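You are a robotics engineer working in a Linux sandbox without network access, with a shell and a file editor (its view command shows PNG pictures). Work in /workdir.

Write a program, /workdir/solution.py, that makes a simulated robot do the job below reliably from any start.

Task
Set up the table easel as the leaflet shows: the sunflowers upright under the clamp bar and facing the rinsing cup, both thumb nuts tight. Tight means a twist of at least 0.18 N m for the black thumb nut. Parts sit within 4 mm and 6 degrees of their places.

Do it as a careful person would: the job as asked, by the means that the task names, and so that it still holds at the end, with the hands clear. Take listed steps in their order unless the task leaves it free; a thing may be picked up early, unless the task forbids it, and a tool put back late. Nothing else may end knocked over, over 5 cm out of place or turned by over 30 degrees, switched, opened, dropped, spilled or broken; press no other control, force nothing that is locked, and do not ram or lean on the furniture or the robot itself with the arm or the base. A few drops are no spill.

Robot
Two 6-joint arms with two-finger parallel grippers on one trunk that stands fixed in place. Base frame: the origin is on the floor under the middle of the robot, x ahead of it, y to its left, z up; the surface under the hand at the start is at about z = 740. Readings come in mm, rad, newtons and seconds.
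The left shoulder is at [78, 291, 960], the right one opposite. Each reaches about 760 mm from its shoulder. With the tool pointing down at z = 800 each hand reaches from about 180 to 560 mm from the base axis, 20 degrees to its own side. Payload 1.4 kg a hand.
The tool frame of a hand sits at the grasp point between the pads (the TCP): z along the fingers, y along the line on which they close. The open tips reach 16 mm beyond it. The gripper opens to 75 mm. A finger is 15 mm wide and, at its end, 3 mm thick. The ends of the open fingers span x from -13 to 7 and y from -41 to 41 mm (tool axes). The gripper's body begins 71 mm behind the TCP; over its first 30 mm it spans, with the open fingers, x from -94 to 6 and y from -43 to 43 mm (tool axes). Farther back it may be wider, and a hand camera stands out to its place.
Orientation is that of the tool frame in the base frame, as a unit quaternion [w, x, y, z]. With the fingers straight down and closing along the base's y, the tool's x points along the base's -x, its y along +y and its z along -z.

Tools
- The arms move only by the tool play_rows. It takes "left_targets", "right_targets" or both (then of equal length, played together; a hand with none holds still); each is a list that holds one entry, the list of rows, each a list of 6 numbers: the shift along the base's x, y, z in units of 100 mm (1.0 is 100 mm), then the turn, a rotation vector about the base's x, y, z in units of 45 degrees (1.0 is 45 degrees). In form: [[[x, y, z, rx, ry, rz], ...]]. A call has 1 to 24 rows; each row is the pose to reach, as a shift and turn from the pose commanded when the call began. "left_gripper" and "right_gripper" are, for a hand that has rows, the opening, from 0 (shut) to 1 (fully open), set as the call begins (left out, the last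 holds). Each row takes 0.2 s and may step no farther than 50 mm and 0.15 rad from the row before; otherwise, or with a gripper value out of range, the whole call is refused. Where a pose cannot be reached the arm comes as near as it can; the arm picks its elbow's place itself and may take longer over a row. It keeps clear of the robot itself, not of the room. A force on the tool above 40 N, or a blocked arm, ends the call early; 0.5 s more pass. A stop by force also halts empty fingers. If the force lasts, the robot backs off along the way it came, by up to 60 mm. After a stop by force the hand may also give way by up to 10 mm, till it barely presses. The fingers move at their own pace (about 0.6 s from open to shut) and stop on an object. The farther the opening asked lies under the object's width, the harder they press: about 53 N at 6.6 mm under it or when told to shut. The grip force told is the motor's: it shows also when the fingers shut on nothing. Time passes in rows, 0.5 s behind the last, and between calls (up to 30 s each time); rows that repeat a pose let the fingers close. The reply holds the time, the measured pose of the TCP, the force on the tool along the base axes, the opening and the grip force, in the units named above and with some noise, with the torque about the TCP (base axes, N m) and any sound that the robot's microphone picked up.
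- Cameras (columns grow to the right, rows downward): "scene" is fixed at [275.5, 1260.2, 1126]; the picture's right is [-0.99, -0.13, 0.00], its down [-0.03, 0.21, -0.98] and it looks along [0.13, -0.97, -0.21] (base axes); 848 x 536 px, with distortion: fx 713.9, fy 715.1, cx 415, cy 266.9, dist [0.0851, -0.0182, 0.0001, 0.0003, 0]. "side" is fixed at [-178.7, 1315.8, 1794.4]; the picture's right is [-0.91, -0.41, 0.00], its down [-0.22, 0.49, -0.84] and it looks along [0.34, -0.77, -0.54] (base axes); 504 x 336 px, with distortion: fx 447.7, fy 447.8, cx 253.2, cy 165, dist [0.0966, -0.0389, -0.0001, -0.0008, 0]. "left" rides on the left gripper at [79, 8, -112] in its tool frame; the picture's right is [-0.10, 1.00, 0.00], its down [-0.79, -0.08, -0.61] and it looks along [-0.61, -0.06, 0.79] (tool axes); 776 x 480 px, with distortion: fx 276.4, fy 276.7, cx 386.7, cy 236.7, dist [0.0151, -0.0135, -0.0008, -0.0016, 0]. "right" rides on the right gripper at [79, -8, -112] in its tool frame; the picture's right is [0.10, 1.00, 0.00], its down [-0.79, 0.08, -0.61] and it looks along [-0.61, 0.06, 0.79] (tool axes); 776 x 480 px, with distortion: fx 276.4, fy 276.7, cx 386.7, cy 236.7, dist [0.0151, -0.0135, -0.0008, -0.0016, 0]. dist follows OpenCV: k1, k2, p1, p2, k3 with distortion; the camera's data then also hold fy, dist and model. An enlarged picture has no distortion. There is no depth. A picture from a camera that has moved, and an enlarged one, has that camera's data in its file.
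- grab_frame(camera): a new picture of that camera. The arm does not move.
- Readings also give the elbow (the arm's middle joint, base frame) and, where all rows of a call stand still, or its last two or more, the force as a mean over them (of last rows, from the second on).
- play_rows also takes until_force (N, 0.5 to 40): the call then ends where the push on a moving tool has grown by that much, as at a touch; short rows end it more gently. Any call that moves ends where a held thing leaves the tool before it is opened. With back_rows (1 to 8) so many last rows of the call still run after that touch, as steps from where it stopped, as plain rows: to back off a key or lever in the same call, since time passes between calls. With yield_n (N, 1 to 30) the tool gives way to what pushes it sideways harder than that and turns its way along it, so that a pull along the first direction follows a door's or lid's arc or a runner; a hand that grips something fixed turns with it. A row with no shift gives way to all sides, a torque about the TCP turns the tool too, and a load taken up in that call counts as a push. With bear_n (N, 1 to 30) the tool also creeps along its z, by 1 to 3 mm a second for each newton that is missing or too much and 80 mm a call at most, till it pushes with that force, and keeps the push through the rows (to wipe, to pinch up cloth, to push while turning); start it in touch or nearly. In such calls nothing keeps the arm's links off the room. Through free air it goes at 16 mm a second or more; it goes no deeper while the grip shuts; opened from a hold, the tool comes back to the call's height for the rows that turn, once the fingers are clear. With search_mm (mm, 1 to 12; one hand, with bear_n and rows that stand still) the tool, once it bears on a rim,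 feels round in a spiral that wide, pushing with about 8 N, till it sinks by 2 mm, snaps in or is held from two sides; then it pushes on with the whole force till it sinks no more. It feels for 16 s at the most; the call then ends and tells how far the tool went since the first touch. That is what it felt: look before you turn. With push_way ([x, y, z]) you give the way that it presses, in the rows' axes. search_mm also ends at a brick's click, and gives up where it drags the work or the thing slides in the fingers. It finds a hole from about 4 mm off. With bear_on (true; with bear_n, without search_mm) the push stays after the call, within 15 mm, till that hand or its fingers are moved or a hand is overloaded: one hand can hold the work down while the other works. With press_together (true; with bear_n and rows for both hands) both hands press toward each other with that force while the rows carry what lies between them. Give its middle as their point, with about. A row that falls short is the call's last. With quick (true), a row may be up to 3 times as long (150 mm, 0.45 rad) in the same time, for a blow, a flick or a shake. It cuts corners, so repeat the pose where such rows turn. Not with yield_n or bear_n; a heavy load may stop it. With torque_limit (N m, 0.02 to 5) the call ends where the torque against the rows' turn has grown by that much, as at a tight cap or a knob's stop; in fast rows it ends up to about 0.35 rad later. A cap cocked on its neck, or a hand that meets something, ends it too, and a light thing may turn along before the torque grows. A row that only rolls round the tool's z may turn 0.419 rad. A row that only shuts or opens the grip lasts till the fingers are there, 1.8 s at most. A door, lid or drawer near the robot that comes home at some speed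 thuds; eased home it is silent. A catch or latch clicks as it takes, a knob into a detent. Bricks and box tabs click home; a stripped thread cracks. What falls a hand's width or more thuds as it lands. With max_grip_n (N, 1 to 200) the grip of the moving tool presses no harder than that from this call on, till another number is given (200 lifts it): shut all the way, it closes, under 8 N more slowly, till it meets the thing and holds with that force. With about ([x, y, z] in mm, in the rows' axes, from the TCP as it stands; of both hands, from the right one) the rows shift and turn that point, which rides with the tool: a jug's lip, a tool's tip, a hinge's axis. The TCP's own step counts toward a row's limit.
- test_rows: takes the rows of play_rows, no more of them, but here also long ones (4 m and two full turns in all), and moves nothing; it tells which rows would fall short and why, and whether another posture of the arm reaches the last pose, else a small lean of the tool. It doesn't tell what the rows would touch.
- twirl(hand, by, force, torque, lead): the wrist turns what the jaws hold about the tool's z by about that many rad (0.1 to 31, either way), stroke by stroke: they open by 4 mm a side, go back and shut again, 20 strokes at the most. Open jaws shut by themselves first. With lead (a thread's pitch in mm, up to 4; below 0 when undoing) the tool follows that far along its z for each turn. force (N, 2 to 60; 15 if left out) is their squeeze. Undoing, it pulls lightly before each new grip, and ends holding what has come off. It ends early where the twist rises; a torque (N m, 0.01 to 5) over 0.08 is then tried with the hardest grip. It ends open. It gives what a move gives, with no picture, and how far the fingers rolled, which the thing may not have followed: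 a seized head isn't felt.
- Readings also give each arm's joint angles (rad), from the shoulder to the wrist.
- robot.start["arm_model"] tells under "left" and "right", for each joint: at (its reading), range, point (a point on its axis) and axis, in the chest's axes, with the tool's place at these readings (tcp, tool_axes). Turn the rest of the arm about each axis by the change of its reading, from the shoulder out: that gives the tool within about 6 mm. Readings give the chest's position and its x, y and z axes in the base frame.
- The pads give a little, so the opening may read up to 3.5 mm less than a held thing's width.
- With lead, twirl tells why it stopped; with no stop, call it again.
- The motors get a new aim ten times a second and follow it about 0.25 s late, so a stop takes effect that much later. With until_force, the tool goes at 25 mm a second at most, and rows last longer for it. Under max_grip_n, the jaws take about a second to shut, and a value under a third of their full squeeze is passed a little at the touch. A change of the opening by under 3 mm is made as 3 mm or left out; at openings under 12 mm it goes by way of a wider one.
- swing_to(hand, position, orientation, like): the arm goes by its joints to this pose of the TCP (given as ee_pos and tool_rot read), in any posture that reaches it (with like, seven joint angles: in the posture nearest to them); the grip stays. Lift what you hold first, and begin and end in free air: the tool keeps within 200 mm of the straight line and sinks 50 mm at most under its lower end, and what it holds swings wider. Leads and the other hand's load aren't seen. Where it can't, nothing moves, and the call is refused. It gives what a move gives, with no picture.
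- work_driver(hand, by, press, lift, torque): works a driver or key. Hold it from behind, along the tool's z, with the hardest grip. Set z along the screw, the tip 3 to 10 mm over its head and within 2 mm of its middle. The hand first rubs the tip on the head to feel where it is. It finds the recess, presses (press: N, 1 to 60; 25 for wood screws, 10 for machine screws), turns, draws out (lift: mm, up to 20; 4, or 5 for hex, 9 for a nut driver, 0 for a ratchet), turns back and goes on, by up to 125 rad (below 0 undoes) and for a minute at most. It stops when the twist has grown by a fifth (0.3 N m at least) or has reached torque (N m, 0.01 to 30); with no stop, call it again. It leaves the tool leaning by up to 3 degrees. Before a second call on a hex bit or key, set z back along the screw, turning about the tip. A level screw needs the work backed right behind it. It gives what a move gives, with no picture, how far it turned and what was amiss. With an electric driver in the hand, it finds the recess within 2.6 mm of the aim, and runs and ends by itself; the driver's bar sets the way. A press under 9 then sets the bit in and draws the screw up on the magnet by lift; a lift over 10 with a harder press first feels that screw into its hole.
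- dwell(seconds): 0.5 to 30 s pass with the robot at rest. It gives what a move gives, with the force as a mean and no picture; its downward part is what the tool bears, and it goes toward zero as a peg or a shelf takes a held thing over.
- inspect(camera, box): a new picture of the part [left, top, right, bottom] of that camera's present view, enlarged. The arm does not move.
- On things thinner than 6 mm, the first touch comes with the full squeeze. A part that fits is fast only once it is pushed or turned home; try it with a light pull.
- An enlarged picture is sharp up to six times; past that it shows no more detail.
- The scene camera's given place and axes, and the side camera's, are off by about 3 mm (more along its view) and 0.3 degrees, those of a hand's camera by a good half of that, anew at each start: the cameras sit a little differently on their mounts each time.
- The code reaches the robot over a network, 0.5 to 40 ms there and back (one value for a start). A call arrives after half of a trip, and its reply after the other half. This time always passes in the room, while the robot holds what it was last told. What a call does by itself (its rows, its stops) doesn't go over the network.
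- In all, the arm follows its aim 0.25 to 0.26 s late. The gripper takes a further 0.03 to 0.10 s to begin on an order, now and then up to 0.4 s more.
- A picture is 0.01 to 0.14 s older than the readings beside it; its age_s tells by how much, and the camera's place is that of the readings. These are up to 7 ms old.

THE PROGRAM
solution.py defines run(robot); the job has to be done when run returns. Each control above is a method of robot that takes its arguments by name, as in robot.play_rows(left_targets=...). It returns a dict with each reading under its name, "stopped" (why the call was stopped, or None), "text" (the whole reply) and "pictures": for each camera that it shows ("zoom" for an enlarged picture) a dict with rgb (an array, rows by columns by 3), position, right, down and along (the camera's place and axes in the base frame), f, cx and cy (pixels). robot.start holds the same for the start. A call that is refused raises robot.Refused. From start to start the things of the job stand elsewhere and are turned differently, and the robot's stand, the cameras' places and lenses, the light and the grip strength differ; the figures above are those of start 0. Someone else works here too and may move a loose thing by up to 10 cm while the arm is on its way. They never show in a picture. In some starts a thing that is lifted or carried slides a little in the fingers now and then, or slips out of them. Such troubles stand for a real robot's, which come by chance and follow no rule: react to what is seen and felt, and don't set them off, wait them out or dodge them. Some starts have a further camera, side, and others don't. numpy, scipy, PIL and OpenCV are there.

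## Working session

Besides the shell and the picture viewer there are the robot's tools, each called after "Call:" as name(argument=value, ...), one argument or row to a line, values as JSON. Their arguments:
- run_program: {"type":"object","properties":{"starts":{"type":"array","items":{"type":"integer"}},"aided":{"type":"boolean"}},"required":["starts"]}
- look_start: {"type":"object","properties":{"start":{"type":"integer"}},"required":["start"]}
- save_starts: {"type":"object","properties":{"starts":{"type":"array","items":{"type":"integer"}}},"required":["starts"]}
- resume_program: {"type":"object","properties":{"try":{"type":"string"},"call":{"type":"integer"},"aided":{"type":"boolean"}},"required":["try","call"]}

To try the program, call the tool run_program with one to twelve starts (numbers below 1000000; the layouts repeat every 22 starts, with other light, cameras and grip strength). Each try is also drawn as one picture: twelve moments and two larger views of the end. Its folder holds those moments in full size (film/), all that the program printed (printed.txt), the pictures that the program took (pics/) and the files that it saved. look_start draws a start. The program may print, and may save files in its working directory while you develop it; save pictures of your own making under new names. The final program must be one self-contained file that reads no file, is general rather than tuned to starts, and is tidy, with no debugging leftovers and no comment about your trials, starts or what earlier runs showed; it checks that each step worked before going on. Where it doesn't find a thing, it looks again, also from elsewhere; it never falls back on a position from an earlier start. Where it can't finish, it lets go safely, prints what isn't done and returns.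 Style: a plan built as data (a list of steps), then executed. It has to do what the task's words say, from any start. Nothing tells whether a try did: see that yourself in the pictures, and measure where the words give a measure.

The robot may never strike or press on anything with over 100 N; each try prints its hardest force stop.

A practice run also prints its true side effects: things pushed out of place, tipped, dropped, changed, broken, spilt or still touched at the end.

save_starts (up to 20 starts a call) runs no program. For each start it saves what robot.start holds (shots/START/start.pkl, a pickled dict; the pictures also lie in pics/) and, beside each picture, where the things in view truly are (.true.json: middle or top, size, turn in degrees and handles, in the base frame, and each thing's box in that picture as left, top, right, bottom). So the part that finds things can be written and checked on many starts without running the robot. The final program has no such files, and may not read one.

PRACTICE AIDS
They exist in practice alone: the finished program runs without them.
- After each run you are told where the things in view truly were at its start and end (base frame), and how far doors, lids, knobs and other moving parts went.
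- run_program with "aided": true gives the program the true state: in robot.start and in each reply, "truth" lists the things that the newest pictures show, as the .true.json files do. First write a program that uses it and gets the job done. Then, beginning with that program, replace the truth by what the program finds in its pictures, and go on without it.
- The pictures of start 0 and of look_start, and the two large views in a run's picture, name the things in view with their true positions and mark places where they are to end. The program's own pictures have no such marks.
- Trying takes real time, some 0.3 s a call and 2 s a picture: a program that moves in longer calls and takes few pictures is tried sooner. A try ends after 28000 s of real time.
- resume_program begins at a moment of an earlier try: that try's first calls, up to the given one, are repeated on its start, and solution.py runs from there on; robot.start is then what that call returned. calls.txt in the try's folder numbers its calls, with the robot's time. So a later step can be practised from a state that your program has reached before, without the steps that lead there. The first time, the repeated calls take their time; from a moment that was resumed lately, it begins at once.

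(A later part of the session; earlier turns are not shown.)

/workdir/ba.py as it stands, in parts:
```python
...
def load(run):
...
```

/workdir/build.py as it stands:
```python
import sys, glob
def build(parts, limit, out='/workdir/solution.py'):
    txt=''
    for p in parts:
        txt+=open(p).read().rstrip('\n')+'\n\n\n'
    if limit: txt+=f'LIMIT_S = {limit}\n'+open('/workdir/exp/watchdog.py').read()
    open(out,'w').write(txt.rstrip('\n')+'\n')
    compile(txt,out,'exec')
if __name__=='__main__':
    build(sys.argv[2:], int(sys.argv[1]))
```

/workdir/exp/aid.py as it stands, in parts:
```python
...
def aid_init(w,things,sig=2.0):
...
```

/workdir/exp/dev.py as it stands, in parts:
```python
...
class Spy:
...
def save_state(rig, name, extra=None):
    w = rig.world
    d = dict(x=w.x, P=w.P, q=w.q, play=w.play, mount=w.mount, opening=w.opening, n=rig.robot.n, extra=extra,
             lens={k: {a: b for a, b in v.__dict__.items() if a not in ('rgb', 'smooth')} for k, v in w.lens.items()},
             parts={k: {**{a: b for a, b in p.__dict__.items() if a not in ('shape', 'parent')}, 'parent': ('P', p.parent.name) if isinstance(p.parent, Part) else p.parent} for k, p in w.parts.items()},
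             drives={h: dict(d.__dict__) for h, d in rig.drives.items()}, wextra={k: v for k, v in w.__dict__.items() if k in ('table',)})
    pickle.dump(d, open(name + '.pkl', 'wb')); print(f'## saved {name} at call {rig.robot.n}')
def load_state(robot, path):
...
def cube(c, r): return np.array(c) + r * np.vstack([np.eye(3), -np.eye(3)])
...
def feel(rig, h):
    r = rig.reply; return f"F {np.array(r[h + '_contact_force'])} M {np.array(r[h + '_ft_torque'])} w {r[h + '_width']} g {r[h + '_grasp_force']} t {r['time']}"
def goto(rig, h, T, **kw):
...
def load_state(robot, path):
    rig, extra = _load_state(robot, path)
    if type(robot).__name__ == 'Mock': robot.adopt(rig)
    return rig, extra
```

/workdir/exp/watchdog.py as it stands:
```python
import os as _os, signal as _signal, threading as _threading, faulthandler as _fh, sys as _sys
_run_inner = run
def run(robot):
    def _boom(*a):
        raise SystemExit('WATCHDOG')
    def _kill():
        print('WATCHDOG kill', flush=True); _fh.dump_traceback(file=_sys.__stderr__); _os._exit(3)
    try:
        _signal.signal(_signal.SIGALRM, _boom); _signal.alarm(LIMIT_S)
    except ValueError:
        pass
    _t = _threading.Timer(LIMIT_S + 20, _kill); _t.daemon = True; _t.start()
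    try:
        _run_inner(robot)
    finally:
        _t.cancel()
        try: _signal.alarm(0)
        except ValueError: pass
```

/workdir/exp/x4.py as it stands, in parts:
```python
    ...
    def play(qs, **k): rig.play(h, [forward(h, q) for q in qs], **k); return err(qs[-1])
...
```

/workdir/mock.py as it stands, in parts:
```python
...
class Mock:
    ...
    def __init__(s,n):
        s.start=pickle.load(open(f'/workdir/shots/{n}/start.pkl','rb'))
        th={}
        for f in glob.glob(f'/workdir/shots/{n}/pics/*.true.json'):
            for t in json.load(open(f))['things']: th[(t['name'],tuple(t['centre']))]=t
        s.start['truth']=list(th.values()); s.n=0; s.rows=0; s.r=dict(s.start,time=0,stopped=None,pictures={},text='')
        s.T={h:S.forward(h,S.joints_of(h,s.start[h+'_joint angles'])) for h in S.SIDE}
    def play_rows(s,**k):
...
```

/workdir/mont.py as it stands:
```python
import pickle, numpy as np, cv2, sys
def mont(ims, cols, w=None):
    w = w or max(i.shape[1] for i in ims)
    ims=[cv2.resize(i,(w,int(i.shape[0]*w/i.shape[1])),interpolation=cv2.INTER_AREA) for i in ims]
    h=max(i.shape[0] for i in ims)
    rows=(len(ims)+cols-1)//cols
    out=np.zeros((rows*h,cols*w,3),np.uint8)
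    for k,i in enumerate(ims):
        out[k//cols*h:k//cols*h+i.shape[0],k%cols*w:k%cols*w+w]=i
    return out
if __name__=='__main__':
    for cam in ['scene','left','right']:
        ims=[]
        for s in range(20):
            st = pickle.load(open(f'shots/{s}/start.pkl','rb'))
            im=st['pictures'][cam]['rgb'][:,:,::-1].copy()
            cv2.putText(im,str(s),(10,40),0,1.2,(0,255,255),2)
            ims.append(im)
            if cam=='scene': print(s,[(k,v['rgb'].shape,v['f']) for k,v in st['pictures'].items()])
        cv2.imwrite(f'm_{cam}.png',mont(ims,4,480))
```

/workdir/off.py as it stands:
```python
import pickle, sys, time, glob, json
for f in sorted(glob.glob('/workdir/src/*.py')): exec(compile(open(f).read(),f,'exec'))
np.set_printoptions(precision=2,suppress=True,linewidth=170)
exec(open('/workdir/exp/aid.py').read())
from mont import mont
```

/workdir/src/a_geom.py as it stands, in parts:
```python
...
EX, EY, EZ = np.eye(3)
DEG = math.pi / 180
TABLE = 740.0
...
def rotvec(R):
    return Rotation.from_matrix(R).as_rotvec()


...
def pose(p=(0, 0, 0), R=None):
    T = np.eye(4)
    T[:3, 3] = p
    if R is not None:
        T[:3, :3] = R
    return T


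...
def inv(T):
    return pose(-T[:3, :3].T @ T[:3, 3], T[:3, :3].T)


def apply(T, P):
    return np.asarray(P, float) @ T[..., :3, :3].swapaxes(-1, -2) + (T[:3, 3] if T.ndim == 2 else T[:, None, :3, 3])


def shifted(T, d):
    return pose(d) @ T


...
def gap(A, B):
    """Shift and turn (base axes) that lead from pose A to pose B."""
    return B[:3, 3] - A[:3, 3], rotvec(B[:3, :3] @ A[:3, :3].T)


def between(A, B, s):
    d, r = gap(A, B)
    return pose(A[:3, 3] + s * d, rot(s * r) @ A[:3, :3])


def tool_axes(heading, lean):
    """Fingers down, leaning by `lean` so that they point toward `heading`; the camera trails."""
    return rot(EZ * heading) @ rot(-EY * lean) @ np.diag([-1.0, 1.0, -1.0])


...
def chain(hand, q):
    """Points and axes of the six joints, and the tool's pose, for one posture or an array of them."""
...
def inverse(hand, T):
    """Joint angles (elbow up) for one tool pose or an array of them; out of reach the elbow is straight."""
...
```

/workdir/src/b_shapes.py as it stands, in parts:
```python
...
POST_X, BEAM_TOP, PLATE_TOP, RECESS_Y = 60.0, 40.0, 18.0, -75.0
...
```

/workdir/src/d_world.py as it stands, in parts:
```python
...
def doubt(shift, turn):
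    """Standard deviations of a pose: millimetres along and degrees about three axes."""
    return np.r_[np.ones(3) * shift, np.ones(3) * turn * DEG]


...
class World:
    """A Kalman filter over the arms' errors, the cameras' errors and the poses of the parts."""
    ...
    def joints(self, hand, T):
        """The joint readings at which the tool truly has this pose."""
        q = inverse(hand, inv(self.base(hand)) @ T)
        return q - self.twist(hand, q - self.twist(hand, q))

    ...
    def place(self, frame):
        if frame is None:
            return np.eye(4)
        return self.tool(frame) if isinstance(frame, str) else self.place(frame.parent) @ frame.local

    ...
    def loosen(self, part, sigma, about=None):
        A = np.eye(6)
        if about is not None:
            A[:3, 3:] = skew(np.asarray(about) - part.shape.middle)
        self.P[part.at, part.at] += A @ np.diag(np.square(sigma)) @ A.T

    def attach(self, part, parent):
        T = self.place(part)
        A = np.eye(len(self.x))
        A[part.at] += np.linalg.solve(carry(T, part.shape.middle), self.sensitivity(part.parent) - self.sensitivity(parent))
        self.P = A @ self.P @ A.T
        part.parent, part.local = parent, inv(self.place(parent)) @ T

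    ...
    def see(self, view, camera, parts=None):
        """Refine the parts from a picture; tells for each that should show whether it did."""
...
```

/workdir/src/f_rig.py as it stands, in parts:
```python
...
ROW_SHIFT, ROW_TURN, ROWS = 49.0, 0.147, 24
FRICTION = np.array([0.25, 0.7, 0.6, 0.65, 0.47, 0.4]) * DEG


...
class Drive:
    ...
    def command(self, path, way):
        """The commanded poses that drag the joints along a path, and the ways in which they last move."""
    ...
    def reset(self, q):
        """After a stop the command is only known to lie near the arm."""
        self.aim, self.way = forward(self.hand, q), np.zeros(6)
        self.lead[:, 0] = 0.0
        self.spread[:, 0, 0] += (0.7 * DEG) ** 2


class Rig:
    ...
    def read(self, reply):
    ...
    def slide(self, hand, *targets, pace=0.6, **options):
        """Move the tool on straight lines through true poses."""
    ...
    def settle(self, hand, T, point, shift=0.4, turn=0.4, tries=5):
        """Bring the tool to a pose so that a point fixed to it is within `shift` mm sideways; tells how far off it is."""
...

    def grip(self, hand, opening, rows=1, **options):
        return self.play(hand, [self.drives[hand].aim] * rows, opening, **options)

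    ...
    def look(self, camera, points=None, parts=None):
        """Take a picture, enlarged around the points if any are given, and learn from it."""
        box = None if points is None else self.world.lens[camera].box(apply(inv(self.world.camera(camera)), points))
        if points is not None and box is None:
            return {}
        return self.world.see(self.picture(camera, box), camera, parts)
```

Call:
resume_program(
  try="010_start5",
  call=59,
  aided=true,
)

```text
start 5: the program ran to its end; ended at 123 s after 89 calls; force stops 0; side effects: none; picture: runs/012_start5/film.png
truly, at the start (base frame, mm): easel foot middle [441.0, -90.0, 760.0], turned 174.0 degrees; easel upright middle [433.0, 66.0, 747.0], turned -102.0 degrees; easel upright middle [511.0, 156.0, 747.0], turned -83.0 degrees; easel ledge middle [312.0, -341.0, 753.0], turned 86.0 degrees; sunflower canvas middle [583.0, -333.0, 811.0], turned -113.0 degrees; dark clamp bar middle [433.0, -291.0, 749.0], turned 118.0 degrees; easel head bar middle [416.0, 250.0, 747.0], turned 19.0 degrees; rinsing cup middle [566.0, 329.0, 765.0], turned 174.0 degrees; black thumb nut middle [317.0, 393.0, 747.0], turned 122.0 degrees; black thumb nut middle [283.0, 308.0, 747.0], turned 92.0 degrees
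truly, at the end (base frame, mm): easel foot middle [446.0, -94.0, 760.0], turned 171.0 degrees; easel upright middle [490.0, -123.0, 900.0], turned 171.0 degrees; easel upright middle [511.0, 156.0, 747.0], turned -83.0 degrees; easel ledge middle [312.0, -341.0, 753.0], turned 86.0 degrees; sunflower canvas middle [583.0, -333.0, 811.0], turned -113.0 degrees; dark clamp bar middle [433.0, -291.0, 749.0], turned 118.0 degrees; easel head bar middle [416.0, 250.0, 747.0], turned 19.0 degrees; rinsing cup middle [566.0, 329.0, 765.0], turned 174.0 degrees; black thumb nut middle [317.0, 393.0, 747.0], turned 122.0 degrees; black thumb nut middle [283.0, 308.0, 747.0], turned 92.0 degrees; canvas block middle [583.0, -333.0, 749.0], turned -113.0 degrees; leaflet middle [807.0, -168.0, 873.0], turned -89.0 degrees
0 (0, 0) start [ 0.08 -0.08  2.35] [0.17 0.03 0.  ] F [-4.4  1.4  0.3]
   read [-0.72  0.57 -1.66] [ 0.11  0.06 -0.05] F [-0.9  0.5  1.4]
   seen [-1.3  -0.15 -2.44] [-0.26  0.33  0.49] F [-0.9  0.5  1.4] foot 0.1/0.1 slip 0.7 0.97
1 (0, 0) start [ 0.89 -1.07  1.18] [-0.18 -0.36 -0.04] F [ 4.2 -1.3 -1.5]
   read [-2.01  0.13 -1.37] [ 0.17  0.47 -0.05] F [0.  0.7 1.9]
   seen [-1.49  1.11 -0.97] [0.77 0.12 0.41] F [0.  0.7 1.9] foot 0.1/0.0 slip 0.8 0.67
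2 (0, 0) start [ 0.59 -0.25  2.76] [-0.01 -0.11 -0.02] F [-4.   2.5  1. ]
   read [-0.44  0.23 -3.16] [ 0.25  0.39 -0.  ] F [-2.8  1.9  2.9]
   seen [-1.26 -0.57 -2.17] [ 0.35  0.56 -0.47] F [-2.8  1.9  2.9] foot 0.2/0.0 slip 0.6 0.83
3 (0, 0) start [ 0.15 -0.57  2.19] [-0.09 -0.19  0.1 ] F [1.7 0.5 1.1]
   read [-0.02 -0.92 -3.36] [-0.08  0.33 -0.03] F [-2.   1.2  2.9]
   seen [ 0.2  -0.19 -2.44] [0.56 0.12 0.2 ] F [-2.   1.2  2.9] foot 0.1/0.0 slip 0.7 0.70
4 (1.5, 0) start [ 1.13 -0.14  2.62] [-0.02  0.06 -0.12] F [-0.8  0.  -2.1]
   read [-0.48  1.31 -1.44] [ 0.44  0.4  -0.04] F [1.  0.7 2.3]
   seen [ 0.55  2.53 -0.56] [ 1.07  0.13 -0.14] F [1.  0.7 2.3] foot 0.1/0.0 slip 0.7 0.70
5 (0, 1.5) start [1.47 1.65 0.68] [-0.03 -0.36  0.04] F [-4.7  2.6  0.6]
   read [-3.48  4.36 -1.37] [ 0.68  1.12 -0.27] F [-5.1  3.4  2.3]
   seen [-4.74  3.38 -0.93] [0.27 1.66 0.7 ] F [-5.1  3.4  2.3] foot 0.1/0.0 slip 1.2 0.59
6 (0, -2.5) start [-0.61 -2.65  1.95] [-0.03  0.24 -0.07] F [-3.3  1.1  1.6]
   read [-0.34 -2.1  -3.08] [ 0.14 -0.15  0.15] F [-3.6  1.4  2.3]
   seen [-0.56 -1.22 -1.92] [ 0.64 -0.25  0.8 ] F [-3.6  1.4  2.3] foot 0.1/0.0 slip 0.8 0.64
-7 [-1.43  0.23 -1.35] [ 0.43  0.28 -0.69] F [-1.7  2.2  2.1] foot 0.2/0.0 slip 0.9 0.89
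-15 [-2.13  0.93 -1.36] [1.25 0.47 0.64] F [-0.2  1.5  4.4] foot 0.6/0.4 slip 0.8 0.90
-22 [-2.4   1.3  -1.29] [ 1.51  0.81 -0.12] F [-5.7  5.4  6.5] foot 0.8/0.7 slip 0.2 0.96
-30 [-2.66  1.69 -1.36] [ 1.91  1.9  -1.01] F [-5.9  7.3  8.5] foot 1.3/0.9 slip 0.3 0.95
-38 [-2.88  1.39 -1.71] [ 1.34  3.04 -1.95] F [-5.4  5.5 12.7] foot 1.9/1.2 slip 1.6 0.95
## saved in at call 145
[  4.58  -7.09 -54.91] [-2.72 -0.92  1.31] F [ 0.3 -0.3  1.3] foot 0.2/0.0 slip 0.0 0.13
[{'name': 'easel foot', 'centre': [446.0, -94.0, 760.0], 'size': [220.0, 170.0, 40.0], 'yaw': 171.0, 'tilt': 0, 'foot_top_z': [740.0, 780.0]}, {'name': 'easel upright', 'centre': [490.0, -123.0, 900.0], 'size': [26.0, 14.0, 259.0], 'yaw': 171.0, 'tilt': 6, 'foot_top_z': [770.0, 1030.0]}]
```

```bash
cd /workdir; ls runs/012_start5/pics | grep png | tr '\n' ' '; python3 - <<'EOF'
import cv2,glob
from mont import mont
fs=sorted(glob.glob('runs/012_start5/pics/*zoom*.png'))
print(len(fs))
ims=[]
for k in (12,20,28,34,36):
    a=cv2.imread(fs[k]); b=cv2.imread(fs[k+1])
    ims+= [a[150:400,170:420], b[250:500,300:550]]
cv2.imwrite('v.png',mont(ims[0::2]+ims[1::2],5,330))
EOF
```

```text
070_zoom.png 073_zoom.png 074_zoom.png 076_zoom.png 077_zoom.png 085_zoom.png 086_zoom.png 088_zoom.png 089_zoom.png 098_zoom.png 099_zoom.png 101_zoom.png 102_zoom.png 107_zoom.png 108_zoom.png 110_zoom.png 111_zoom.png 119_zoom.png 120_zoom.png 122_zoom.png 123_zoom.png 132_zoom.png 133_zoom.png 135_zoom.png 136_zoom.png 141_zoom.png 142_zoom.png 144_zoom.png 145_zoom.png 153_zoom.png 154_zoom.png 157_zoom.png 158_zoom.png 160_zoom.png 161_zoom.png 164_zoom.png 165_zoom.png 167_zoom.png 168_zoom.png 171_zoom.png 172_zoom.png 41
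```

View /workdir/v.png

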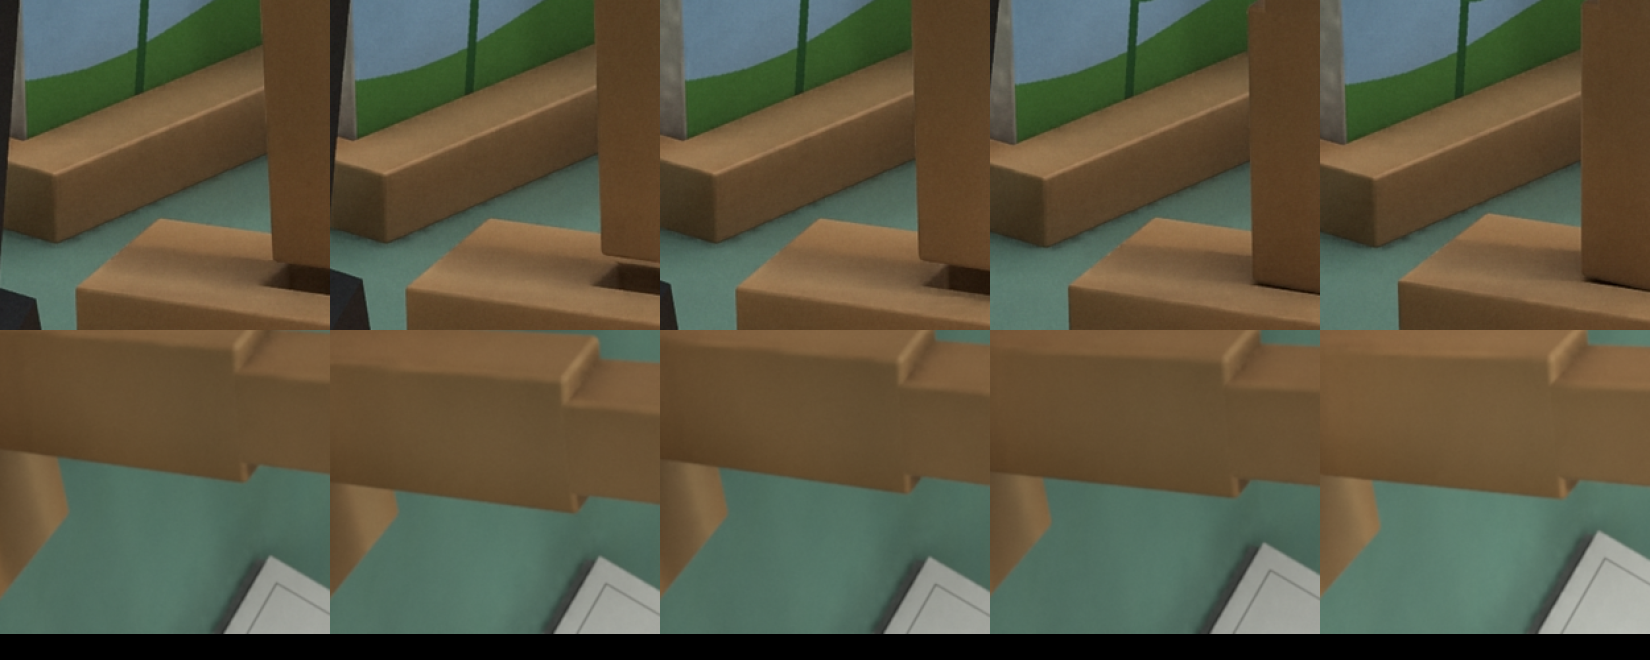

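```bash
cd /workdir; python3 - <<'EOF'
import cv2,glob
from mont import mont
A=[];B=[]
for k in (107,132,167,171):
    a=cv2.imread(f'runs/012_start5/pics/{k:03d}_zoom.png'); b=cv2.imread(f'runs/012_start5/pics/{k+1:03d}_zoom.png')
    A.append(a[180:380,200:400]); B.append(b[250:450,320:520])
cv2.imwrite('v.png',mont(A+B,4,360))
EOF
```

```text
(no output)
```

View /workdir/v.png

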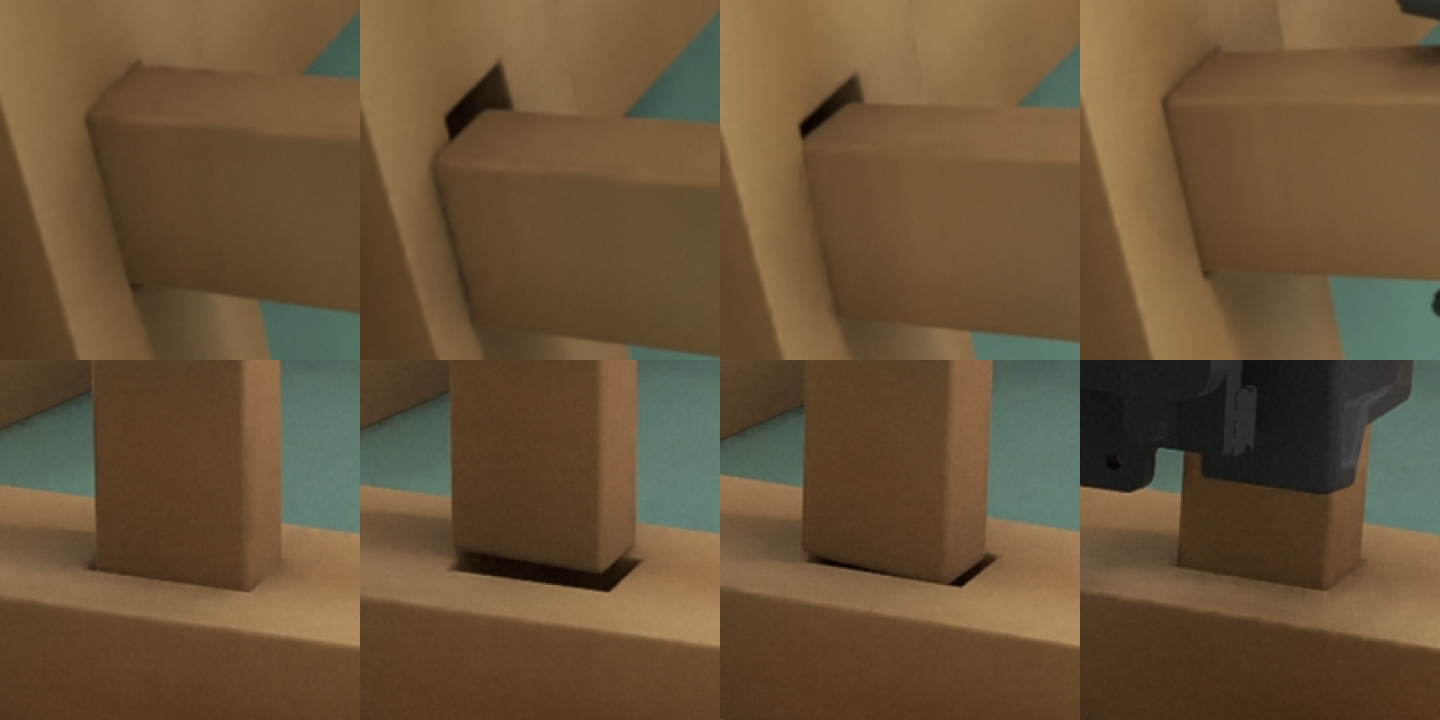

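```bash
cd /workdir; cat > t2.py <<'EOF'
exec(open('/workdir/off.py').read())
for s in (5,6):
    L=np.load(f'runs/009_start{s}/log.npy')
    pts,ax,T=chain('left',L[:,7:13])
    F=L[:,13:16]; M=L[:,16:19]
    tau=(np.cross(ax,T[:,None,:3,3]-pts)*F[:,None]).sum(-1)/1000+(ax*M[:,None]).sum(-1)
    e=L[:,7:13]-L[:,1:7]
    for j in range(6):
        A=np.column_stack([e[:,j],np.ones(len(e))]); c=np.linalg.lstsq(A,tau[:,j],rcond=None)[0]
        print(s,j,'kp %.1f off %.2f res %.3f sd tau %.3f'%(c[0],c[1],(tau[:,j]-A@c).std(),tau[:,j].std()))
    A=np.column_stack([e,np.ones(len(e))]); print(np.linalg.lstsq(A,tau,rcond=None)[0].T)
EOF
python3 t2.py
```

```text
5 0 kp 16.7 off 0.00 res 0.215 sd tau 0.223
5 1 kp -22.3 off 0.05 res 0.243 sd tau 0.335
5 2 kp 95.6 off -0.20 res 0.594 sd tau 1.013
5 3 kp -66.6 off 0.03 res 0.414 sd tau 0.657
5 4 kp 7.2 off -0.00 res 0.100 sd tau 0.117
5 5 kp 3.3 off -0.01 res 0.044 sd tau 0.052
[[  7.4   -4.94  -9.82 -10.84  11.52   2.28   0.03]
 [-14.69  13.28  36.74  16.62 -10.47  -9.91  -0.04]
 [-52.07   3.49  65.02  48.89 -30.87 -42.58  -0.18]
 [-33.97  -5.05  31.96  29.93 -18.36 -29.71  -0.12]
 [  5.6   -4.68  -5.43  -3.76   8.19   1.62   0.01]
 [  1.8    3.29   1.46   2.78  -2.05   0.4   -0.01]]
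6 0 kp 21.7 off 0.01 res 0.201 sd tau 0.213
6 1 kp -25.0 off 0.09 res 0.224 sd tau 0.348
6 2 kp 103.0 off -0.04 res 0.476 sd tau 1.023
6 3 kp -67.2 off 0.07 res 0.282 sd tau 0.656
6 4 kp 7.6 off 0.01 res 0.098 sd tau 0.115
6 5 kp 4.9 off -0.00 res 0.047 sd tau 0.059
[[ 10.13  -9.3    0.76   3.61  10.     7.52   0.03]
 [  0.25  -0.44  11.41  -7.88 -14.47   1.31   0.06]
 [-30.37 -20.7   19.86 -30.07 -28.35   3.86   0.1 ]
 [-28.4  -16.08   9.85 -19.54 -14.57   2.25   0.05]
 [  7.68  -0.74   0.4   -0.13   3.78   3.43   0.01]
 [  1.5    0.53  -1.17   2.48  -0.9    0.71  -0.01]]
```

```bash
cd /workdir; cat > exp/x6.py <<'EOF'
def run(robot):
    robot = Spy(robot); w = World(robot.start); rig = Rig(robot, w); h = 'left'
    aid_init(w, robot.start['truth']); w.see(w.lens['left'], 'left'); log = []
    rig.grip(h, 0)
    for n, (p, hd, ln) in enumerate((((290, 170), 0, 0), ((620, -30), -0.5, 0.75), ((300, 180), -1.5, 0.7))):
        T = pose((*p, TABLE + 20), tool_axes(hd, ln))
        goto(rig, h, shifted(T, 60 * EZ)); rig.slide(h, T)
        A = rig.drives[h].aim
        for d in ((0, 0, -10), (0, 0, -20), (0, 0, -30), (10, 0, -30), (-10, 0, -30), (0, 10, -30), (0, -10, -30), (0, 0, -20), (0, 0, 10)):
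            B = shifted(A, d)
            if rig.play(h, [between(rig.drives[h].aim, B, s) for s in (.33, .66, 1, 1, 1)]): break
            log.append(np.r_[n, inverse(h, B), w.q[h], rig.reply[h + '_mean force'], rig.reply[h + '_ft_torque']])
        else:
            B = shifted(A, (0, 0, -30)); a0 = rig.drives[h].aim
            rows = [np.r_[d / 100, r].tolist() for d, r in (gap(a0, between(a0, B, s)) for s in np.linspace(0, 1, 9)[1:])]
            r = robot.play_rows(left_targets=[rows], until_force=4); rig.read(r); p1 = np.array(r[h + '_ee_pos']); print(r['stopped'], p1 - a0[:3, 3], feel(rig, h))
            r = robot.play_rows(left_targets=[[[0, 0, .15, 0, 0, 0], [0, 0, .3, 0, 0, 0]]]); rig.read(r); print('after', np.array(r[h + '_ee_pos']) - p1)
            rig.drives[h].reset(w.q[h])
        rig.slide(h, shifted(T, 80 * EZ))
    np.save('log.npy', np.array(log))
EOF
python3 build.py 900 src/*.py exp/aid.py exp/dev.py exp/x6.py; sed -i "s/s.r=dict(s.start,time=0,/s.r=dict(s.start,**{'left_mean force':[0,0,0],'right_mean force':[0,0,0]},time=0,/" mock.py; timeout 100 python3 mock.py 5 | tail -1
```

```text
5 43 219 0.2305598258972168
```

Call:
run_program(
  starts=[5],
  aided=true,
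)

```text
start 5: the program ran to its end; ended at 59 s after 39 calls; force stops 1, the hardest at 49 N; side effects: none; picture: runs/013_start5/film.png
truly, at the start (base frame, mm): easel foot middle [441.0, -90.0, 760.0], turned 174.0 degrees; easel upright middle [433.0, 66.0, 747.0], turned -102.0 degrees; easel upright middle [511.0, 156.0, 747.0], turned -83.0 degrees; easel ledge middle [312.0, -341.0, 753.0], turned 86.0 degrees; sunflower canvas middle [583.0, -333.0, 811.0], turned -113.0 degrees; dark clamp bar middle [433.0, -291.0, 749.0], turned 118.0 degrees; easel head bar middle [416.0, 250.0, 747.0], turned 19.0 degrees; rinsing cup middle [566.0, 329.0, 765.0], turned 174.0 degrees; black thumb nut middle [317.0, 393.0, 747.0], turned 122.0 degrees; black thumb nut middle [283.0, 308.0, 747.0], turned 92.0 degrees
truly, at the end (base frame, mm): easel foot middle [441.0, -90.0, 760.0], turned 174.0 degrees; easel upright middle [433.0, 66.0, 747.0], turned -102.0 degrees; easel upright middle [511.0, 156.0, 747.0], turned -83.0 degrees; easel ledge middle [312.0, -341.0, 753.0], turned 86.0 degrees; sunflower canvas middle [583.0, -333.0, 811.0], turned -113.0 degrees; dark clamp bar middle [433.0, -291.0, 749.0], turned 118.0 degrees; easel head bar middle [416.0, 250.0, 747.0], turned 19.0 degrees; rinsing cup middle [566.0, 329.0, 765.0], turned 174.0 degrees; black thumb nut middle [317.0, 393.0, 747.0], turned 122.0 degrees; black thumb nut middle [283.0, 308.0, 747.0], turned 92.0 degrees
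  route left 2 0.01s clear [37.85 40.  ]
  [13] play_rows stopped: stopped in row 5 (left hand): the force on the tool changed by as much as was asked; the commanded pose now lies on the row's line, as far along as the tool got
stopped in row 5 (left hand): the force on the tool changed by as much as was asked; the commanded pose now lies on the row's line, as far along as the tool got [  4.6    0.03 -12.13] F [-0.6  0.4  1.1] M [ 0.   -0.01  0.01] w 0.0 g 40.0 t 19.5
after [-3.1  1.7 25.3]
  route left 2 0.02s clear [40. 40.]
  [27] play_rows stopped: stopped in row 2 (left hand): the force on the tool changed by as much as was asked; the commanded pose now lies on the row's line, as far along as the tool got
stopped in row 2 (left hand): the force on the tool changed by as much as was asked; the commanded pose now lies on the row's line, as far along as the tool got [13.46 -5.76  5.56] F [-0.3 -0.2  1. ] M [-0.01 -0.07  0.04] w 0.0 g 39.6 t 40.6
after [-7.5  3.6  6.8]
  route left 2 0.03s clear [36.77 40.  ]
  [38] play_rows stopped: stopped in row 4 (left hand): the force on the tool passed its limit at 49 N (the readings are from after the stop); the commanded pose is now the measured one
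```

```bash
cd /workdir; cat > t2.py <<'EOF'
exec(open('/workdir/off.py').read())
L=np.load(sorted(glob.glob('runs/*_start5/log.npy'))[-1])
pts,ax,T=chain('left',L[:,7:13]); F=L[:,13:16]; M=L[:,16:19]; e=L[:,7:13]-L[:,1:7]
tip=T[:,:3,3]+T[:,:3,:3]@[0,0,16]
tau=(np.cross(ax,T[:,None,:3,3]-pts)*F[:,None]).sum(-1)/1000+(ax*M[:,None]).sum(-1)
for i in range(len(L)): print(int(L[i,0]),e[i]/DEG,tau[i],F[i],M[i])
for j in range(6):
    A=e[:,j:j+1]; c=np.linalg.lstsq(A,tau[:,j],rcond=None)[0]; print(j,'kp %.1f res %.3f sd tau %.3f'%(c[0],(tau[:,j]-A@c).std(),tau[:,j].std()))
EOF
python3 t2.py
```

```text
0 [ 0.19 -1.58 -0.08  1.1   0.26 -0.59] [ 0.07 -1.79 -0.48  0.52 -0.02 -0.06] [-1.    0.98  8.08] [ 0.01 -0.12 -0.02]
0 [ 0.15 -3.35 -0.3   3.06  0.24 -0.58] [ 0.14 -3.26 -0.59  1.21 -0.06 -0.11] [-2.51  2.14 15.53] [ 0.03 -0.18 -0.02]
0 [ 0.27 -4.73 -1.05  5.89  0.2  -0.57] [ 0.11 -5.46 -1.18  1.93 -0.15 -0.1 ] [-3.78  2.58 25.58] [ 0.12 -0.28  0.02]
0 [ 0.   -4.24 -1.09  7.46 -0.3  -0.17] [ 0.07 -4.88 -0.66  2.16 -0.24 -0.09] [-4.11  2.5  23.56] [ 0.08 -0.2   0.03]
0 [ 1.07 -4.11 -2.66  6.3   0.01 -1.32] [ 1.23 -6.72 -3.96  0.48  0.34 -0.19] [ 3.83  3.42 25.98] [ 0.04 -0.07 -0.05]
0 [-0.11 -4.54 -1.52  5.66 -1.39  0.13] [-0.22 -5.34 -1.71  1.48 -0.52  0.04] [-2.82  0.44 23.97] [ 0.1  -0.18  0.04]
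0 [ 1.18 -4.46 -1.28  7.    1.02 -1.17] [ 1.3  -5.26 -1.31  1.75  0.44 -0.3 ] [-1.03  6.3  23.87] [-0.1 -0.2  0. ]
0 [-0.12 -2.52 -1.6   4.77  0.89  0.23] [ 0.27 -4.32 -2.88  0.08 -0.03  0.04] [ 2.49 -0.39 15.74] [ 0.11 -0.07  0.03]
0 [-0.03  0.84 -0.7  -0.5   0.84  0.22] [ 0.04 -0.19 -1.37 -1.05  0.09  0.08] [ 3.37 -1.75 -2.42] [ 0.04 -0.07  0.  ]
1 [ 0.31 -1.61 -1.28  1.1  -1.16 -0.21] [ 0.23 -2.23 -0.36  0.56  0.03 -0.05] [-5.29  3.68  5.53] [-0.03  0.01 -0.06]
1 [ 0.32 -2.87 -0.9   1.98 -1.16 -0.21] [ 0.19 -3.39 -0.9   0.52  0.03 -0.02] [-5.86  3.9   7.79] [ 0.04  0.14 -0.03]
1 [ 0.3  -3.72 -1.05  2.49 -1.11 -0.21] [-0.16 -3.84 -0.17  1.49 -0.06 -0.05] [-12.11   7.12  10.62] [ 0.02  0.1  -0.08]
1 [ 0.02 -3.46 -1.33  2.13 -0.81  0.06] [-0.24 -3.78 -0.84  0.97 -0.01  0.01] [-9.12  4.95  9.33] [0.09 0.14 0.03]
1 [ 0.64 -1.73 -2.99 -1.6  -0.96 -0.61] [ 0.58 -5.12 -3.95 -1.98  0.06 -0.02] [ 5.47 -2.12  6.3 ] [-0.03  0.11 -0.08]
1 [-0.31 -2.69 -1.01 -2.32 -0.4   0.32] [-0.34 -2.14 -0.02  0.7   0.03  0.02] [-7.78  3.87  5.87] [ 0.01 -0.12  0.08]
1 [ 0.84 -3.06 -1.73  1.38 -0.78 -0.67] [ 0.93 -2.92  0.2   1.6   0.25 -0.12] [-11.59   8.71   8.96] [-0.04  0.   -0.06]
1 [ 0.15 -1.02 -3.27 -0.09 -0.3  -0.1 ] [-0.15 -4.13 -3.38 -1.86 -0.02  0.03] [ 5.44 -3.55  4.51] [0.05 0.05 0.02]
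1 [ 0.09  1.04 -1.64 -2.46 -0.32 -0.1 ] [-0.11 -0.84 -2.09 -1.91 -0.04  0.04] [ 8.74 -5.47 -2.07] [-0.06 -0.12  0.02]
2 [ 1.05 -5.82 -1.79  7.28 -2.47 -0.81] [ 0.09 -0.4  -0.16  0.06 -0.08  0.04] [-0.13  0.52  2.31] [ 0.03  0.09 -0.02]
2 [ 1.65 -7.63 -1.75  9.46 -3.36 -0.8 ] [ 0.61 -2.73 -0.13  0.57 -0.56  0.15] [-3.96  4.85 16.18] [ 0.08  0.05 -0.05]
2 [ 2.08 -9.8  -1.59 11.7  -4.06  0.22] [ 1.91 -5.48 -0.66  0.83 -0.7   0.21] [-6.06 11.62 31.17] [ 0.17  0.04 -0.07]
2 [ 2.46 -9.4  -1.13 12.44 -5.15  0.74] [ 1.72 -5.    0.7   1.61 -0.85  0.33] [-9.19 12.15 31.15] [ 0.12 -0.09 -0.04]
2 [ 3.32 -9.63 -2.29 10.77 -5.18  0.1 ] [ 3.1  -5.7  -1.72  0.13 -0.24  0.11] [-2.75 15.05 30.14] [ 0.01  0.18 -0.09]
2 [ 1.56 -9.03 -1.12  8.91 -6.26  1.62] [ 0.83 -3.96  0.51  1.09 -1.21  0.35] [-7.67  7.23 25.03] [0.04 0.   0.04]
0 kp 45.1 res 0.312 sd tau 0.815
1 kp 39.1 res 1.933 sd tau 1.729
2 kp 48.9 res 0.974 sd tau 1.285
3 kp 7.5 res 0.994 sd tau 1.162
4 kp 8.0 res 0.215 sd tau 0.370
5 kp 9.6 res 0.088 sd tau 0.146
```

```bash
cd /workdir; cat > t2.py <<'EOF'
exec(open('/workdir/off.py').read())
from scipy.optimize import least_squares
L=np.load(sorted(glob.glob('runs/*_start5/log.npy'))[-1])
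pts,ax,T=chain('left',L[:,7:13]); F=L[:,13:16]; e=L[:,7:13]-L[:,1:7]; n=L[:,0].astype(int)
tip=T[:,:3,3]+T[:,:3,:3]@[3,0,16]
J=np.cross(ax,tip[:,None]-pts)/1000
def res(x,show=False):
    k=np.exp(x[:6]); off=np.vstack([np.zeros(6),x[6:].reshape(2,6)]); out=[]
    for i in range(len(L)):
        A=np.vstack([J[i]/k[:,None]/FRICTION[:,None],np.eye(3)/np.array([5,5,2.5])[:,None]]); b=np.r_[(e[i]-off[n[i]])/FRICTION,F[i]/[5,5,2.5]]
        f=np.linalg.lstsq(A,b,rcond=None)[0]; out.append(b-A@f)
        if show: print(n[i],f,F[i])
    return np.r_[np.concatenate(out),x[6:]/0.1]
s=least_squares(res,np.r_[np.log([80,80,80,10,10,10]),np.zeros(12)]); print(np.exp(s.x[:6]), s.x[6:]/DEG, s.cost)
print(np.sqrt(np.diag(np.linalg.inv(s.jac.T@s.jac)))[:6])
EOF
python3 t2.py
```

```text
[57.9  63.93 36.7  18.94 31.19 13.59] [ 0.18  0.7   0.29  0.26 -0.87 -0.14  0.66 -5.13 -1.54  7.64 -3.03 -0.82] 53.87050929188599
[0.17 0.07 0.22 0.08 0.18 0.17]
```

```bash
cd /workdir; python3 - <<'EOF'
p='src/f_rig.py'; s=open(p).read()
s=s.replace('''FRICTION = np.array([0.25, 0.7, 0.6, 0.65, 0.47, 0.4]) * DEG
''','''FRICTION = np.array([0.2, 0.75, 0.65, 0.55, 0.5, 0.4]) * DEG
STIFFNESS = np.array([70.0, 70.0, 60.0, 18.0, 22.0, 14.0]) * 1000
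''')
s=s.replace('''    def grip(self,''','''    def bear(self, hand, poses, point, force, **options):
        """Move through true poses in touch with something, pushing at a point with a force besides."""
        drive, q = self.drives[hand], self.world.q[hand]
        points, axes, _ = chain(hand, q)
        strain = np.cross(axes, point - points) @ force / STIFFNESS
        path = np.vstack([q, self.world.joints(hand, np.array(poses)) + strain])
        commands, drive.way = drive.command(path, drive.way)
        return self.play(hand, commands, **options)

    def grip(self,''')
open(p,'w').write(s)
EOF
cat > exp/x5.py <<'EOF'
def run(robot):
    rig, name = load_state(robot, '/workdir/runs/010_start5/over.pkl'); w = rig.world; robot = rig.robot
    P = w.parts; post, foot = P[name], P['foot']; h = 'left'; S = -1
    def goal(z, d=(0, 0)):
        return w.place(foot) @ pose((S * POST_X + d[0], d[1], BEAM_TOP + z)) @ inv(post.local)
    def at(): return (inv(w.place(foot)) @ w.place(post))[:3, 3] - (S * POST_X, 0, BEAM_TOP)
    def brief():
        T = inv(w.place(foot)) @ w.place(post); r = rig.reply
        return f"{at()} {rotvec(T[:3, :3]) / DEG} F {np.array(r[h + '_contact_force'])}"
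    def looks():
        hole = apply(w.place(foot), (S * POST_X, 0, BEAM_TOP)); A = w.place(foot); B = post.local
        w.loosen(foot, doubt([1, 1, .05], [.05, .05, .5])); w.loosen(post, doubt(.5, 1), (0, 0, 95))
        f = [rig.look(cam, cube(hole + (0, 0, 25), 65), [foot, post]) for cam in ('right', 'scene')]
        d, r = gap(A, w.place(foot)); e, s = gap(B, post.local)
        return f'{brief()} foot {np.linalg.norm(d):.1f}/{np.linalg.norm(r) / DEG:.1f} slip {np.linalg.norm(s) / DEG:.1f} {min(x.found for g in f for x in g.values()):.2f}'
    for trial, d in enumerate([(0, 0), (1.5, 0), (0, 1.5), (-2.5, -2.5), (0, 0)]):
        hole = apply(w.place(foot), (S * POST_X, 0, BEAM_TOP))
        if trial:
            for z in (-15, -8, 0, 8):
                if at()[2] < z: rig.bear(h, [goal(z)] * 2, hole, np.zeros(3))
            rig.slide(h, goal(12, d), pace=0.4); looks(); rig.slide(h, goal(4, d), pace=0.1)
            rig.settle(h, goal(2, d), hole, 0.7, 0.8, 4)
        print(trial, d, 'start', brief()); force = 0.0
        for k in range(22 if trial in (0, 4) else 9):
            z = at()[2]; step = 2.5 if z > -4 else 5
            dd = d if z > -3.5 else (0, 0)
            rig.bear(h, [goal(z - step / 2, dd), goal(z - step, dd)], hole, -force * EZ)
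            print(f'   {force:.1f}', brief())
            force = force + 1.5 if z - at()[2] < 0.3 * step else max(force - 1.0, 0)
            if force > 12 or (trial not in (0, 4) and at()[2] < -7): break
        print('   seen', looks())
    rig.bear(h, [goal(at()[2])] * 2, hole, np.zeros(3))
    rig.grip(h, 40); w.attach(post, foot); print(looks())
    save_state(rig, 'in', name)
    print([t for t in robot.truth if t['name'] in ('easel upright', 'easel foot')][:2])
EOF
python3 build.py 900 src/*.py exp/aid.py exp/dev.py exp/x5.py; timeout 100 python3 mock.py 5 | tail -1
```

```text
5 100 168 0.46654534339904785
```

Call:
resume_program(
  try="010_start5",
  call=59,
  aided=true,
)

```text
start 5: the program ran to its end; ended at 136 s after 107 calls; force stops 0; side effects: none; picture: runs/014_start5/film.png
truly, at the start (base frame, mm): easel foot middle [441.0, -90.0, 760.0], turned 174.0 degrees; easel upright middle [433.0, 66.0, 747.0], turned -102.0 degrees; easel upright middle [511.0, 156.0, 747.0], turned -83.0 degrees; easel ledge middle [312.0, -341.0, 753.0], turned 86.0 degrees; sunflower canvas middle [583.0, -333.0, 811.0], turned -113.0 degrees; dark clamp bar middle [433.0, -291.0, 749.0], turned 118.0 degrees; easel head bar middle [416.0, 250.0, 747.0], turned 19.0 degrees; rinsing cup middle [566.0, 329.0, 765.0], turned 174.0 degrees; black thumb nut middle [317.0, 393.0, 747.0], turned 122.0 degrees; black thumb nut middle [283.0, 308.0, 747.0], turned 92.0 degrees
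truly, at the end (base frame, mm): easel foot middle [442.0, -89.0, 760.0], turned 172.0 degrees; easel upright middle [498.0, -122.0, 874.0], turned 172.0 degrees; easel upright middle [511.0, 156.0, 747.0], turned -83.0 degrees; easel ledge middle [312.0, -341.0, 753.0], turned 86.0 degrees; sunflower canvas middle [583.0, -333.0, 811.0], turned -113.0 degrees; dark clamp bar middle [433.0, -291.0, 749.0], turned 118.0 degrees; easel head bar middle [416.0, 250.0, 747.0], turned 19.0 degrees; rinsing cup middle [566.0, 329.0, 765.0], turned 174.0 degrees; black thumb nut middle [317.0, 393.0, 747.0], turned 122.0 degrees; black thumb nut middle [283.0, 308.0, 747.0], turned 92.0 degrees; canvas block middle [583.0, -333.0, 749.0], turned -113.0 degrees; leaflet middle [807.0, -168.0, 873.0], turned -89.0 degrees
0.35 -0.38] F [-4.3  2.2  7.3]
   5.0 [-0.26 -0.06 -5.07] [ 0.61  0.4  -0.38] F [-0.9  1.9  8.7]
   6.5 [ 0.08  0.34 -5.69] [ 0.74  0.46 -0.59] F [ 0.7  2.6 10.7]
   8.0 [ 0.82  0.73 -6.33] [ 0.87  0.3  -0.7 ] F [-0.5  3.2 12.2]
   seen [-0.38  0.09 -5.51] [ 1.02  0.91 -2.44] F [-0.5  3.2 12.2] foot 0.5/0.0 slip 1.9 0.71
3 (-2.5, -2.5) start [-2.34 -2.61  1.87] [ 0.    0.11 -0.14] F [ 2.5 -1.5 -2.9]
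   0.0 [-1.62 -2.92  0.02] [ 0.   -0.04 -0.09] F [ 0.2 -0.7  1.1]
   0.0 [-1.76 -2.87 -0.68] [ 0.02 -0.01 -0.09] F [-5.7  2.6  0.8]
   1.5 [-1.61 -2.7  -1.35] [ 0.15  0.07 -0.04] F [-0.8  0.3  2.5]
   3.0 [-1.42 -2.18 -3.54] [ 0.31  0.16 -0.27] F [-4.9  1.8  5.8]
   2.0 [-0.33  0.11 -3.53] [ 0.43  0.18 -0.48] F [-2.   1.7  5.1]
   3.5 [ 0.67  0.6  -4.14] [ 0.72  0.28 -0.65] F [0.4 2.4 6.5]
   5.0 [ 0.56  0.85 -4.66] [ 0.83  0.4  -0.65] F [0.1 1.4 8.2]
   6.5 [ 1.6   1.72 -5.5 ] [ 1.14  0.45 -1.1 ] F [-4.5  3.5  9.7]
   8.0 [ 1.92  1.9  -5.85] [ 1.36  0.48 -1.32] F [-2.9  3.5 12.6]
   seen [-1.19 -0.4  -2.51] [ 0.61  1.76 -1.48] F [-2.9  3.5 12.6] foot 0.2/0.0 slip 1.3 0.94
4 (0, 0) start [-1.63  0.46  4.12] [ 0.13  0.41 -0.24] F [ 2.9 -0.9 -1. ]
   0.0 [-1.93 -0.15 -0.14] [-0.12  0.08  0.09] F [-8.1  4.5  1.3]
   0.0 [-3.5   1.3  -0.29] [0.44 0.94 0.01] F [ 3.7 -1.6  2.2]
   1.5 [-2.38  1.16 -1.81] [ 0.43  0.69 -0.05] F [1.  0.9 3.6]
   0.5 [-2.44  1.43 -1.52] [ 0.52  0.84 -0.19] F [-1.7  2.   2.9]
   2.0 [-2.16  1.41 -2.06] [ 0.53  0.84 -0.23] F [-3.4  1.7  4. ]
   3.5 [-1.36  1.84 -2.62] [ 0.69  0.91 -0.56] F [0.1 1.2 6.8]
   5.0 [ 0.07  1.76 -4.32] [ 0.71  0.58 -0.65] F [0.4 1.2 9. ]
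   4.0 [-0.04  1.81 -4.24] [ 1.01  0.75 -0.71] F [-0.1  0.6  7.7]
   5.5 [ 0.43  1.71 -4.72] [ 1.1   0.75 -0.85] F [-0.3  2.7  8.9]
   7.0 [ 0.7   1.6  -5.19] [ 1.08  0.69 -0.85] F [-0.3  1.8 10.7]
   8.5 [ 0.71  1.61 -5.79] [ 1.19  0.78 -0.95] F [-2.3  1.6 11.8]
   10.0 [ 0.97  2.21 -6.99] [ 1.59  0.84 -1.11] F [-1.5  2.2 15.5]
   11.5 [ 1.54  2.51 -7.16] [ 2.01  1.17 -1.53] F [-2.2  3.5 15.8]
   seen [-1.01  0.27 -6.21] [ 1.58  2.01 -1.73] F [-2.2  3.5 15.8] foot 0.3/0.4 slip 1.1 0.74
[-1.58 -2.2  -4.2 ] [ 0.15 -0.07  1.59] F [ 0.6  0.5 -2.1] foot 0.2/0.0 slip 2.2 0.45
## saved in at call 166
[{'name': 'easel foot', 'centre': [442.0, -89.0, 760.0], 'size': [220.0, 170.0, 40.0], 'yaw': 172.0, 'tilt': 0, 'foot_top_z': [740.0, 780.0]}, {'name': 'easel upright', 'centre': [498.0, -122.0, 874.0], 'size': [26.0, 14.0, 259.0], 'yaw': 172.0, 'tilt': 0, 'foot_top_z': [744.0, 1003.0]}]
```

```bash
cd /workdir; head -n 42 $(ls -d runs/*_start5 | tail -1)/printed.txt
```

```text
0 (0, 0) start [ 0.08 -0.08  2.35] [0.17 0.03 0.  ] F [-4.4  1.4  0.3]
   0.0 [ 0.27 -0.56  0.41] [-0.01 -0.04 -0.06] F [ 0.6 -0.5 -0.1]
   0.0 [ 0.56 -0.69 -1.53] [-0.06 -0.15 -0.06] F [ 0.  -0.7  0.7]
   0.0 [ 0.15 -0.26 -2.43] [-0.   -0.02 -0.09] F [-2.4  2.1  2.1]
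   0.0 [ 0.2  -0.27 -2.62] [-0.01 -0.03 -0.09] F [-2.5  1.5  1.6]
   1.5 [ 0.49  0.18 -3.04] [ 0.06 -0.12 -0.05] F [-2.8  1.3  5.2]
   3.0 [ 0.72  0.08 -3.88] [ 0.03 -0.19 -0.05] F [-4.   2.9  5.6]
   2.0 [ 0.39  0.61 -3.59] [ 0.21 -0.03 -0.18] F [-4.2  3.1  5.6]
   3.5 [ 0.62  0.57 -3.97] [ 0.29  0.05 -0.39] F [-2.2  1.6  6.7]
   5.0 [ 0.97  0.73 -4.77] [ 0.4  -0.03 -0.5 ] F [-1.1  1.   8.2]
   4.0 [ 1.3   1.74 -4.45] [ 0.84  0.17 -0.6 ] F [-6.5  3.8  6.7]
   5.5 [ 1.46  1.67 -4.73] [ 0.83  0.14 -0.6 ] F [-2.1  2.4  8.3]
   7.0 [ 1.87  1.95 -5.78] [ 1.07  0.22 -0.89] F [-0.9  0.9  9.3]
   8.5 [ 2.    2.17 -6.15] [ 1.18  0.38 -1.  ] F [-2.5  1.9 11.4]
   10.0 [ 2.36  2.16 -7.11] [ 1.41  0.55 -1.02] F [-3.4  2.9 13.1]
   11.5 [ 3.15  2.19 -7.61] [ 1.66  0.69 -1.48] F [-2.7  2.8 14.9]
   seen [ 1.25  2.1  -7.07] [1.81 1.48 1.43] F [-2.7  2.8 14.9] foot 0.8/0.4 slip 2.4 0.58
1 (1.5, 0) start [0.28 0.39 2.27] [0.13 0.44 0.03] F [-1.   1.4  0.6]
   0.0 [ 3.03  0.47 -1.07] [ 0.17 -0.22 -0.24] F [-3.8  2.6  0.8]
   0.0 [ 1.36  0.49 -2.14] [ 0.16  0.43 -0.38] F [-2.7  1.6  0.9]
   0.0 [ 0.52  0.71 -2.84] [ 0.19  0.38 -0.15] F [-4.9  3.1  2.8]
   1.5 [ 1.08  0.48 -3.77] [ 0.12  0.13 -0.07] F [-3.5  2.9  3.2]
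   0.5 [-0.37  0.68 -3.43] [ 0.34  0.05 -0.31] F [-3.2  1.5  2.3]
   2.0 [ 0.01  0.64 -4.02] [ 0.36  0.03 -0.34] F [-2.6  2.6  4.5]
   3.5 [ 0.12  1.23 -4.84] [ 0.61  0.11 -0.35] F [0.3 1.7 6.2]
   5.0 [ 0.9   1.12 -5.23] [ 0.6  -0.02 -0.42] F [-4.4  2.8  6.3]
   6.5 [ 0.9   1.82 -5.87] [ 0.86  0.24 -0.66] F [-1.5  3.   9.6]
   seen [-1.   -0.55 -2.73] [ 0.34  0.9  -1.84] F [-1.5  3.   9.6] foot 0.3/0.2 slip 1.6 0.95
2 (0, 1.5) start [-0.1   2.    3.62] [ 0.14 -0.07 -0.16] F [-4.   1.3 -1.4]
   0.0 [-0.02  2.23 -0.15] [ 0.27  0.41 -0.24] F [-6.1  3.   1.1]
   0.0 [-0.24  2.66 -0.1 ] [ 0.25  0.44 -0.15] F [ 4.8 -1.2  1.9]
   1.5 [-0.03  2.51 -0.55] [ 0.22  0.45 -0.16] F [-3.7  1.4  3.6]
   3.0 [-0.75  2.63 -0.99] [ 0.47  0.79 -0.23] F [ 4.4 -1.5  4. ]
   4.5 [ 0.4   1.11 -4.66] [ 0.45  0.36 -0.36] F [-5.7  3.6  7. ]
   3.5 [-0.2  -0.09 -4.85] [ 0.59  0.35 -0.38] F [-4.3  2.2  7.3]
   5.0 [-0.26 -0.06 -5.07] [ 0.61  0.4  -0.38] F [-0.9  1.9  8.7]
   6.5 [ 0.08  0.34 -5.69] [ 0.74  0.46 -0.59] F [ 0.7  2.6 10.7]
   8.0 [ 0.82  0.73 -6.33] [ 0.87  0.3  -0.7 ] F [-0.5  3.2 12.2]
   seen [-0.38  0.09 -5.51] [ 1.02  0.91 -2.44] F [-0.5  3.2 12.2] foot 0.5/0.0 slip 1.9 0.71
3 (-2.5, -2.5) start [-2.34 -2.61  1.87] [ 0.    0.11 -0.14] F [ 2.5 -1.5 -2.9]
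   0.0 [-1.62 -2.92  0.02] [ 0.   -0.04 -0.09] F [ 0.2 -0.7  1.1]
   0.0 [-1.76 -2.87 -0.68] [ 0.02 -0.01 -0.09] F [-5.7  2.6  0.8]
```

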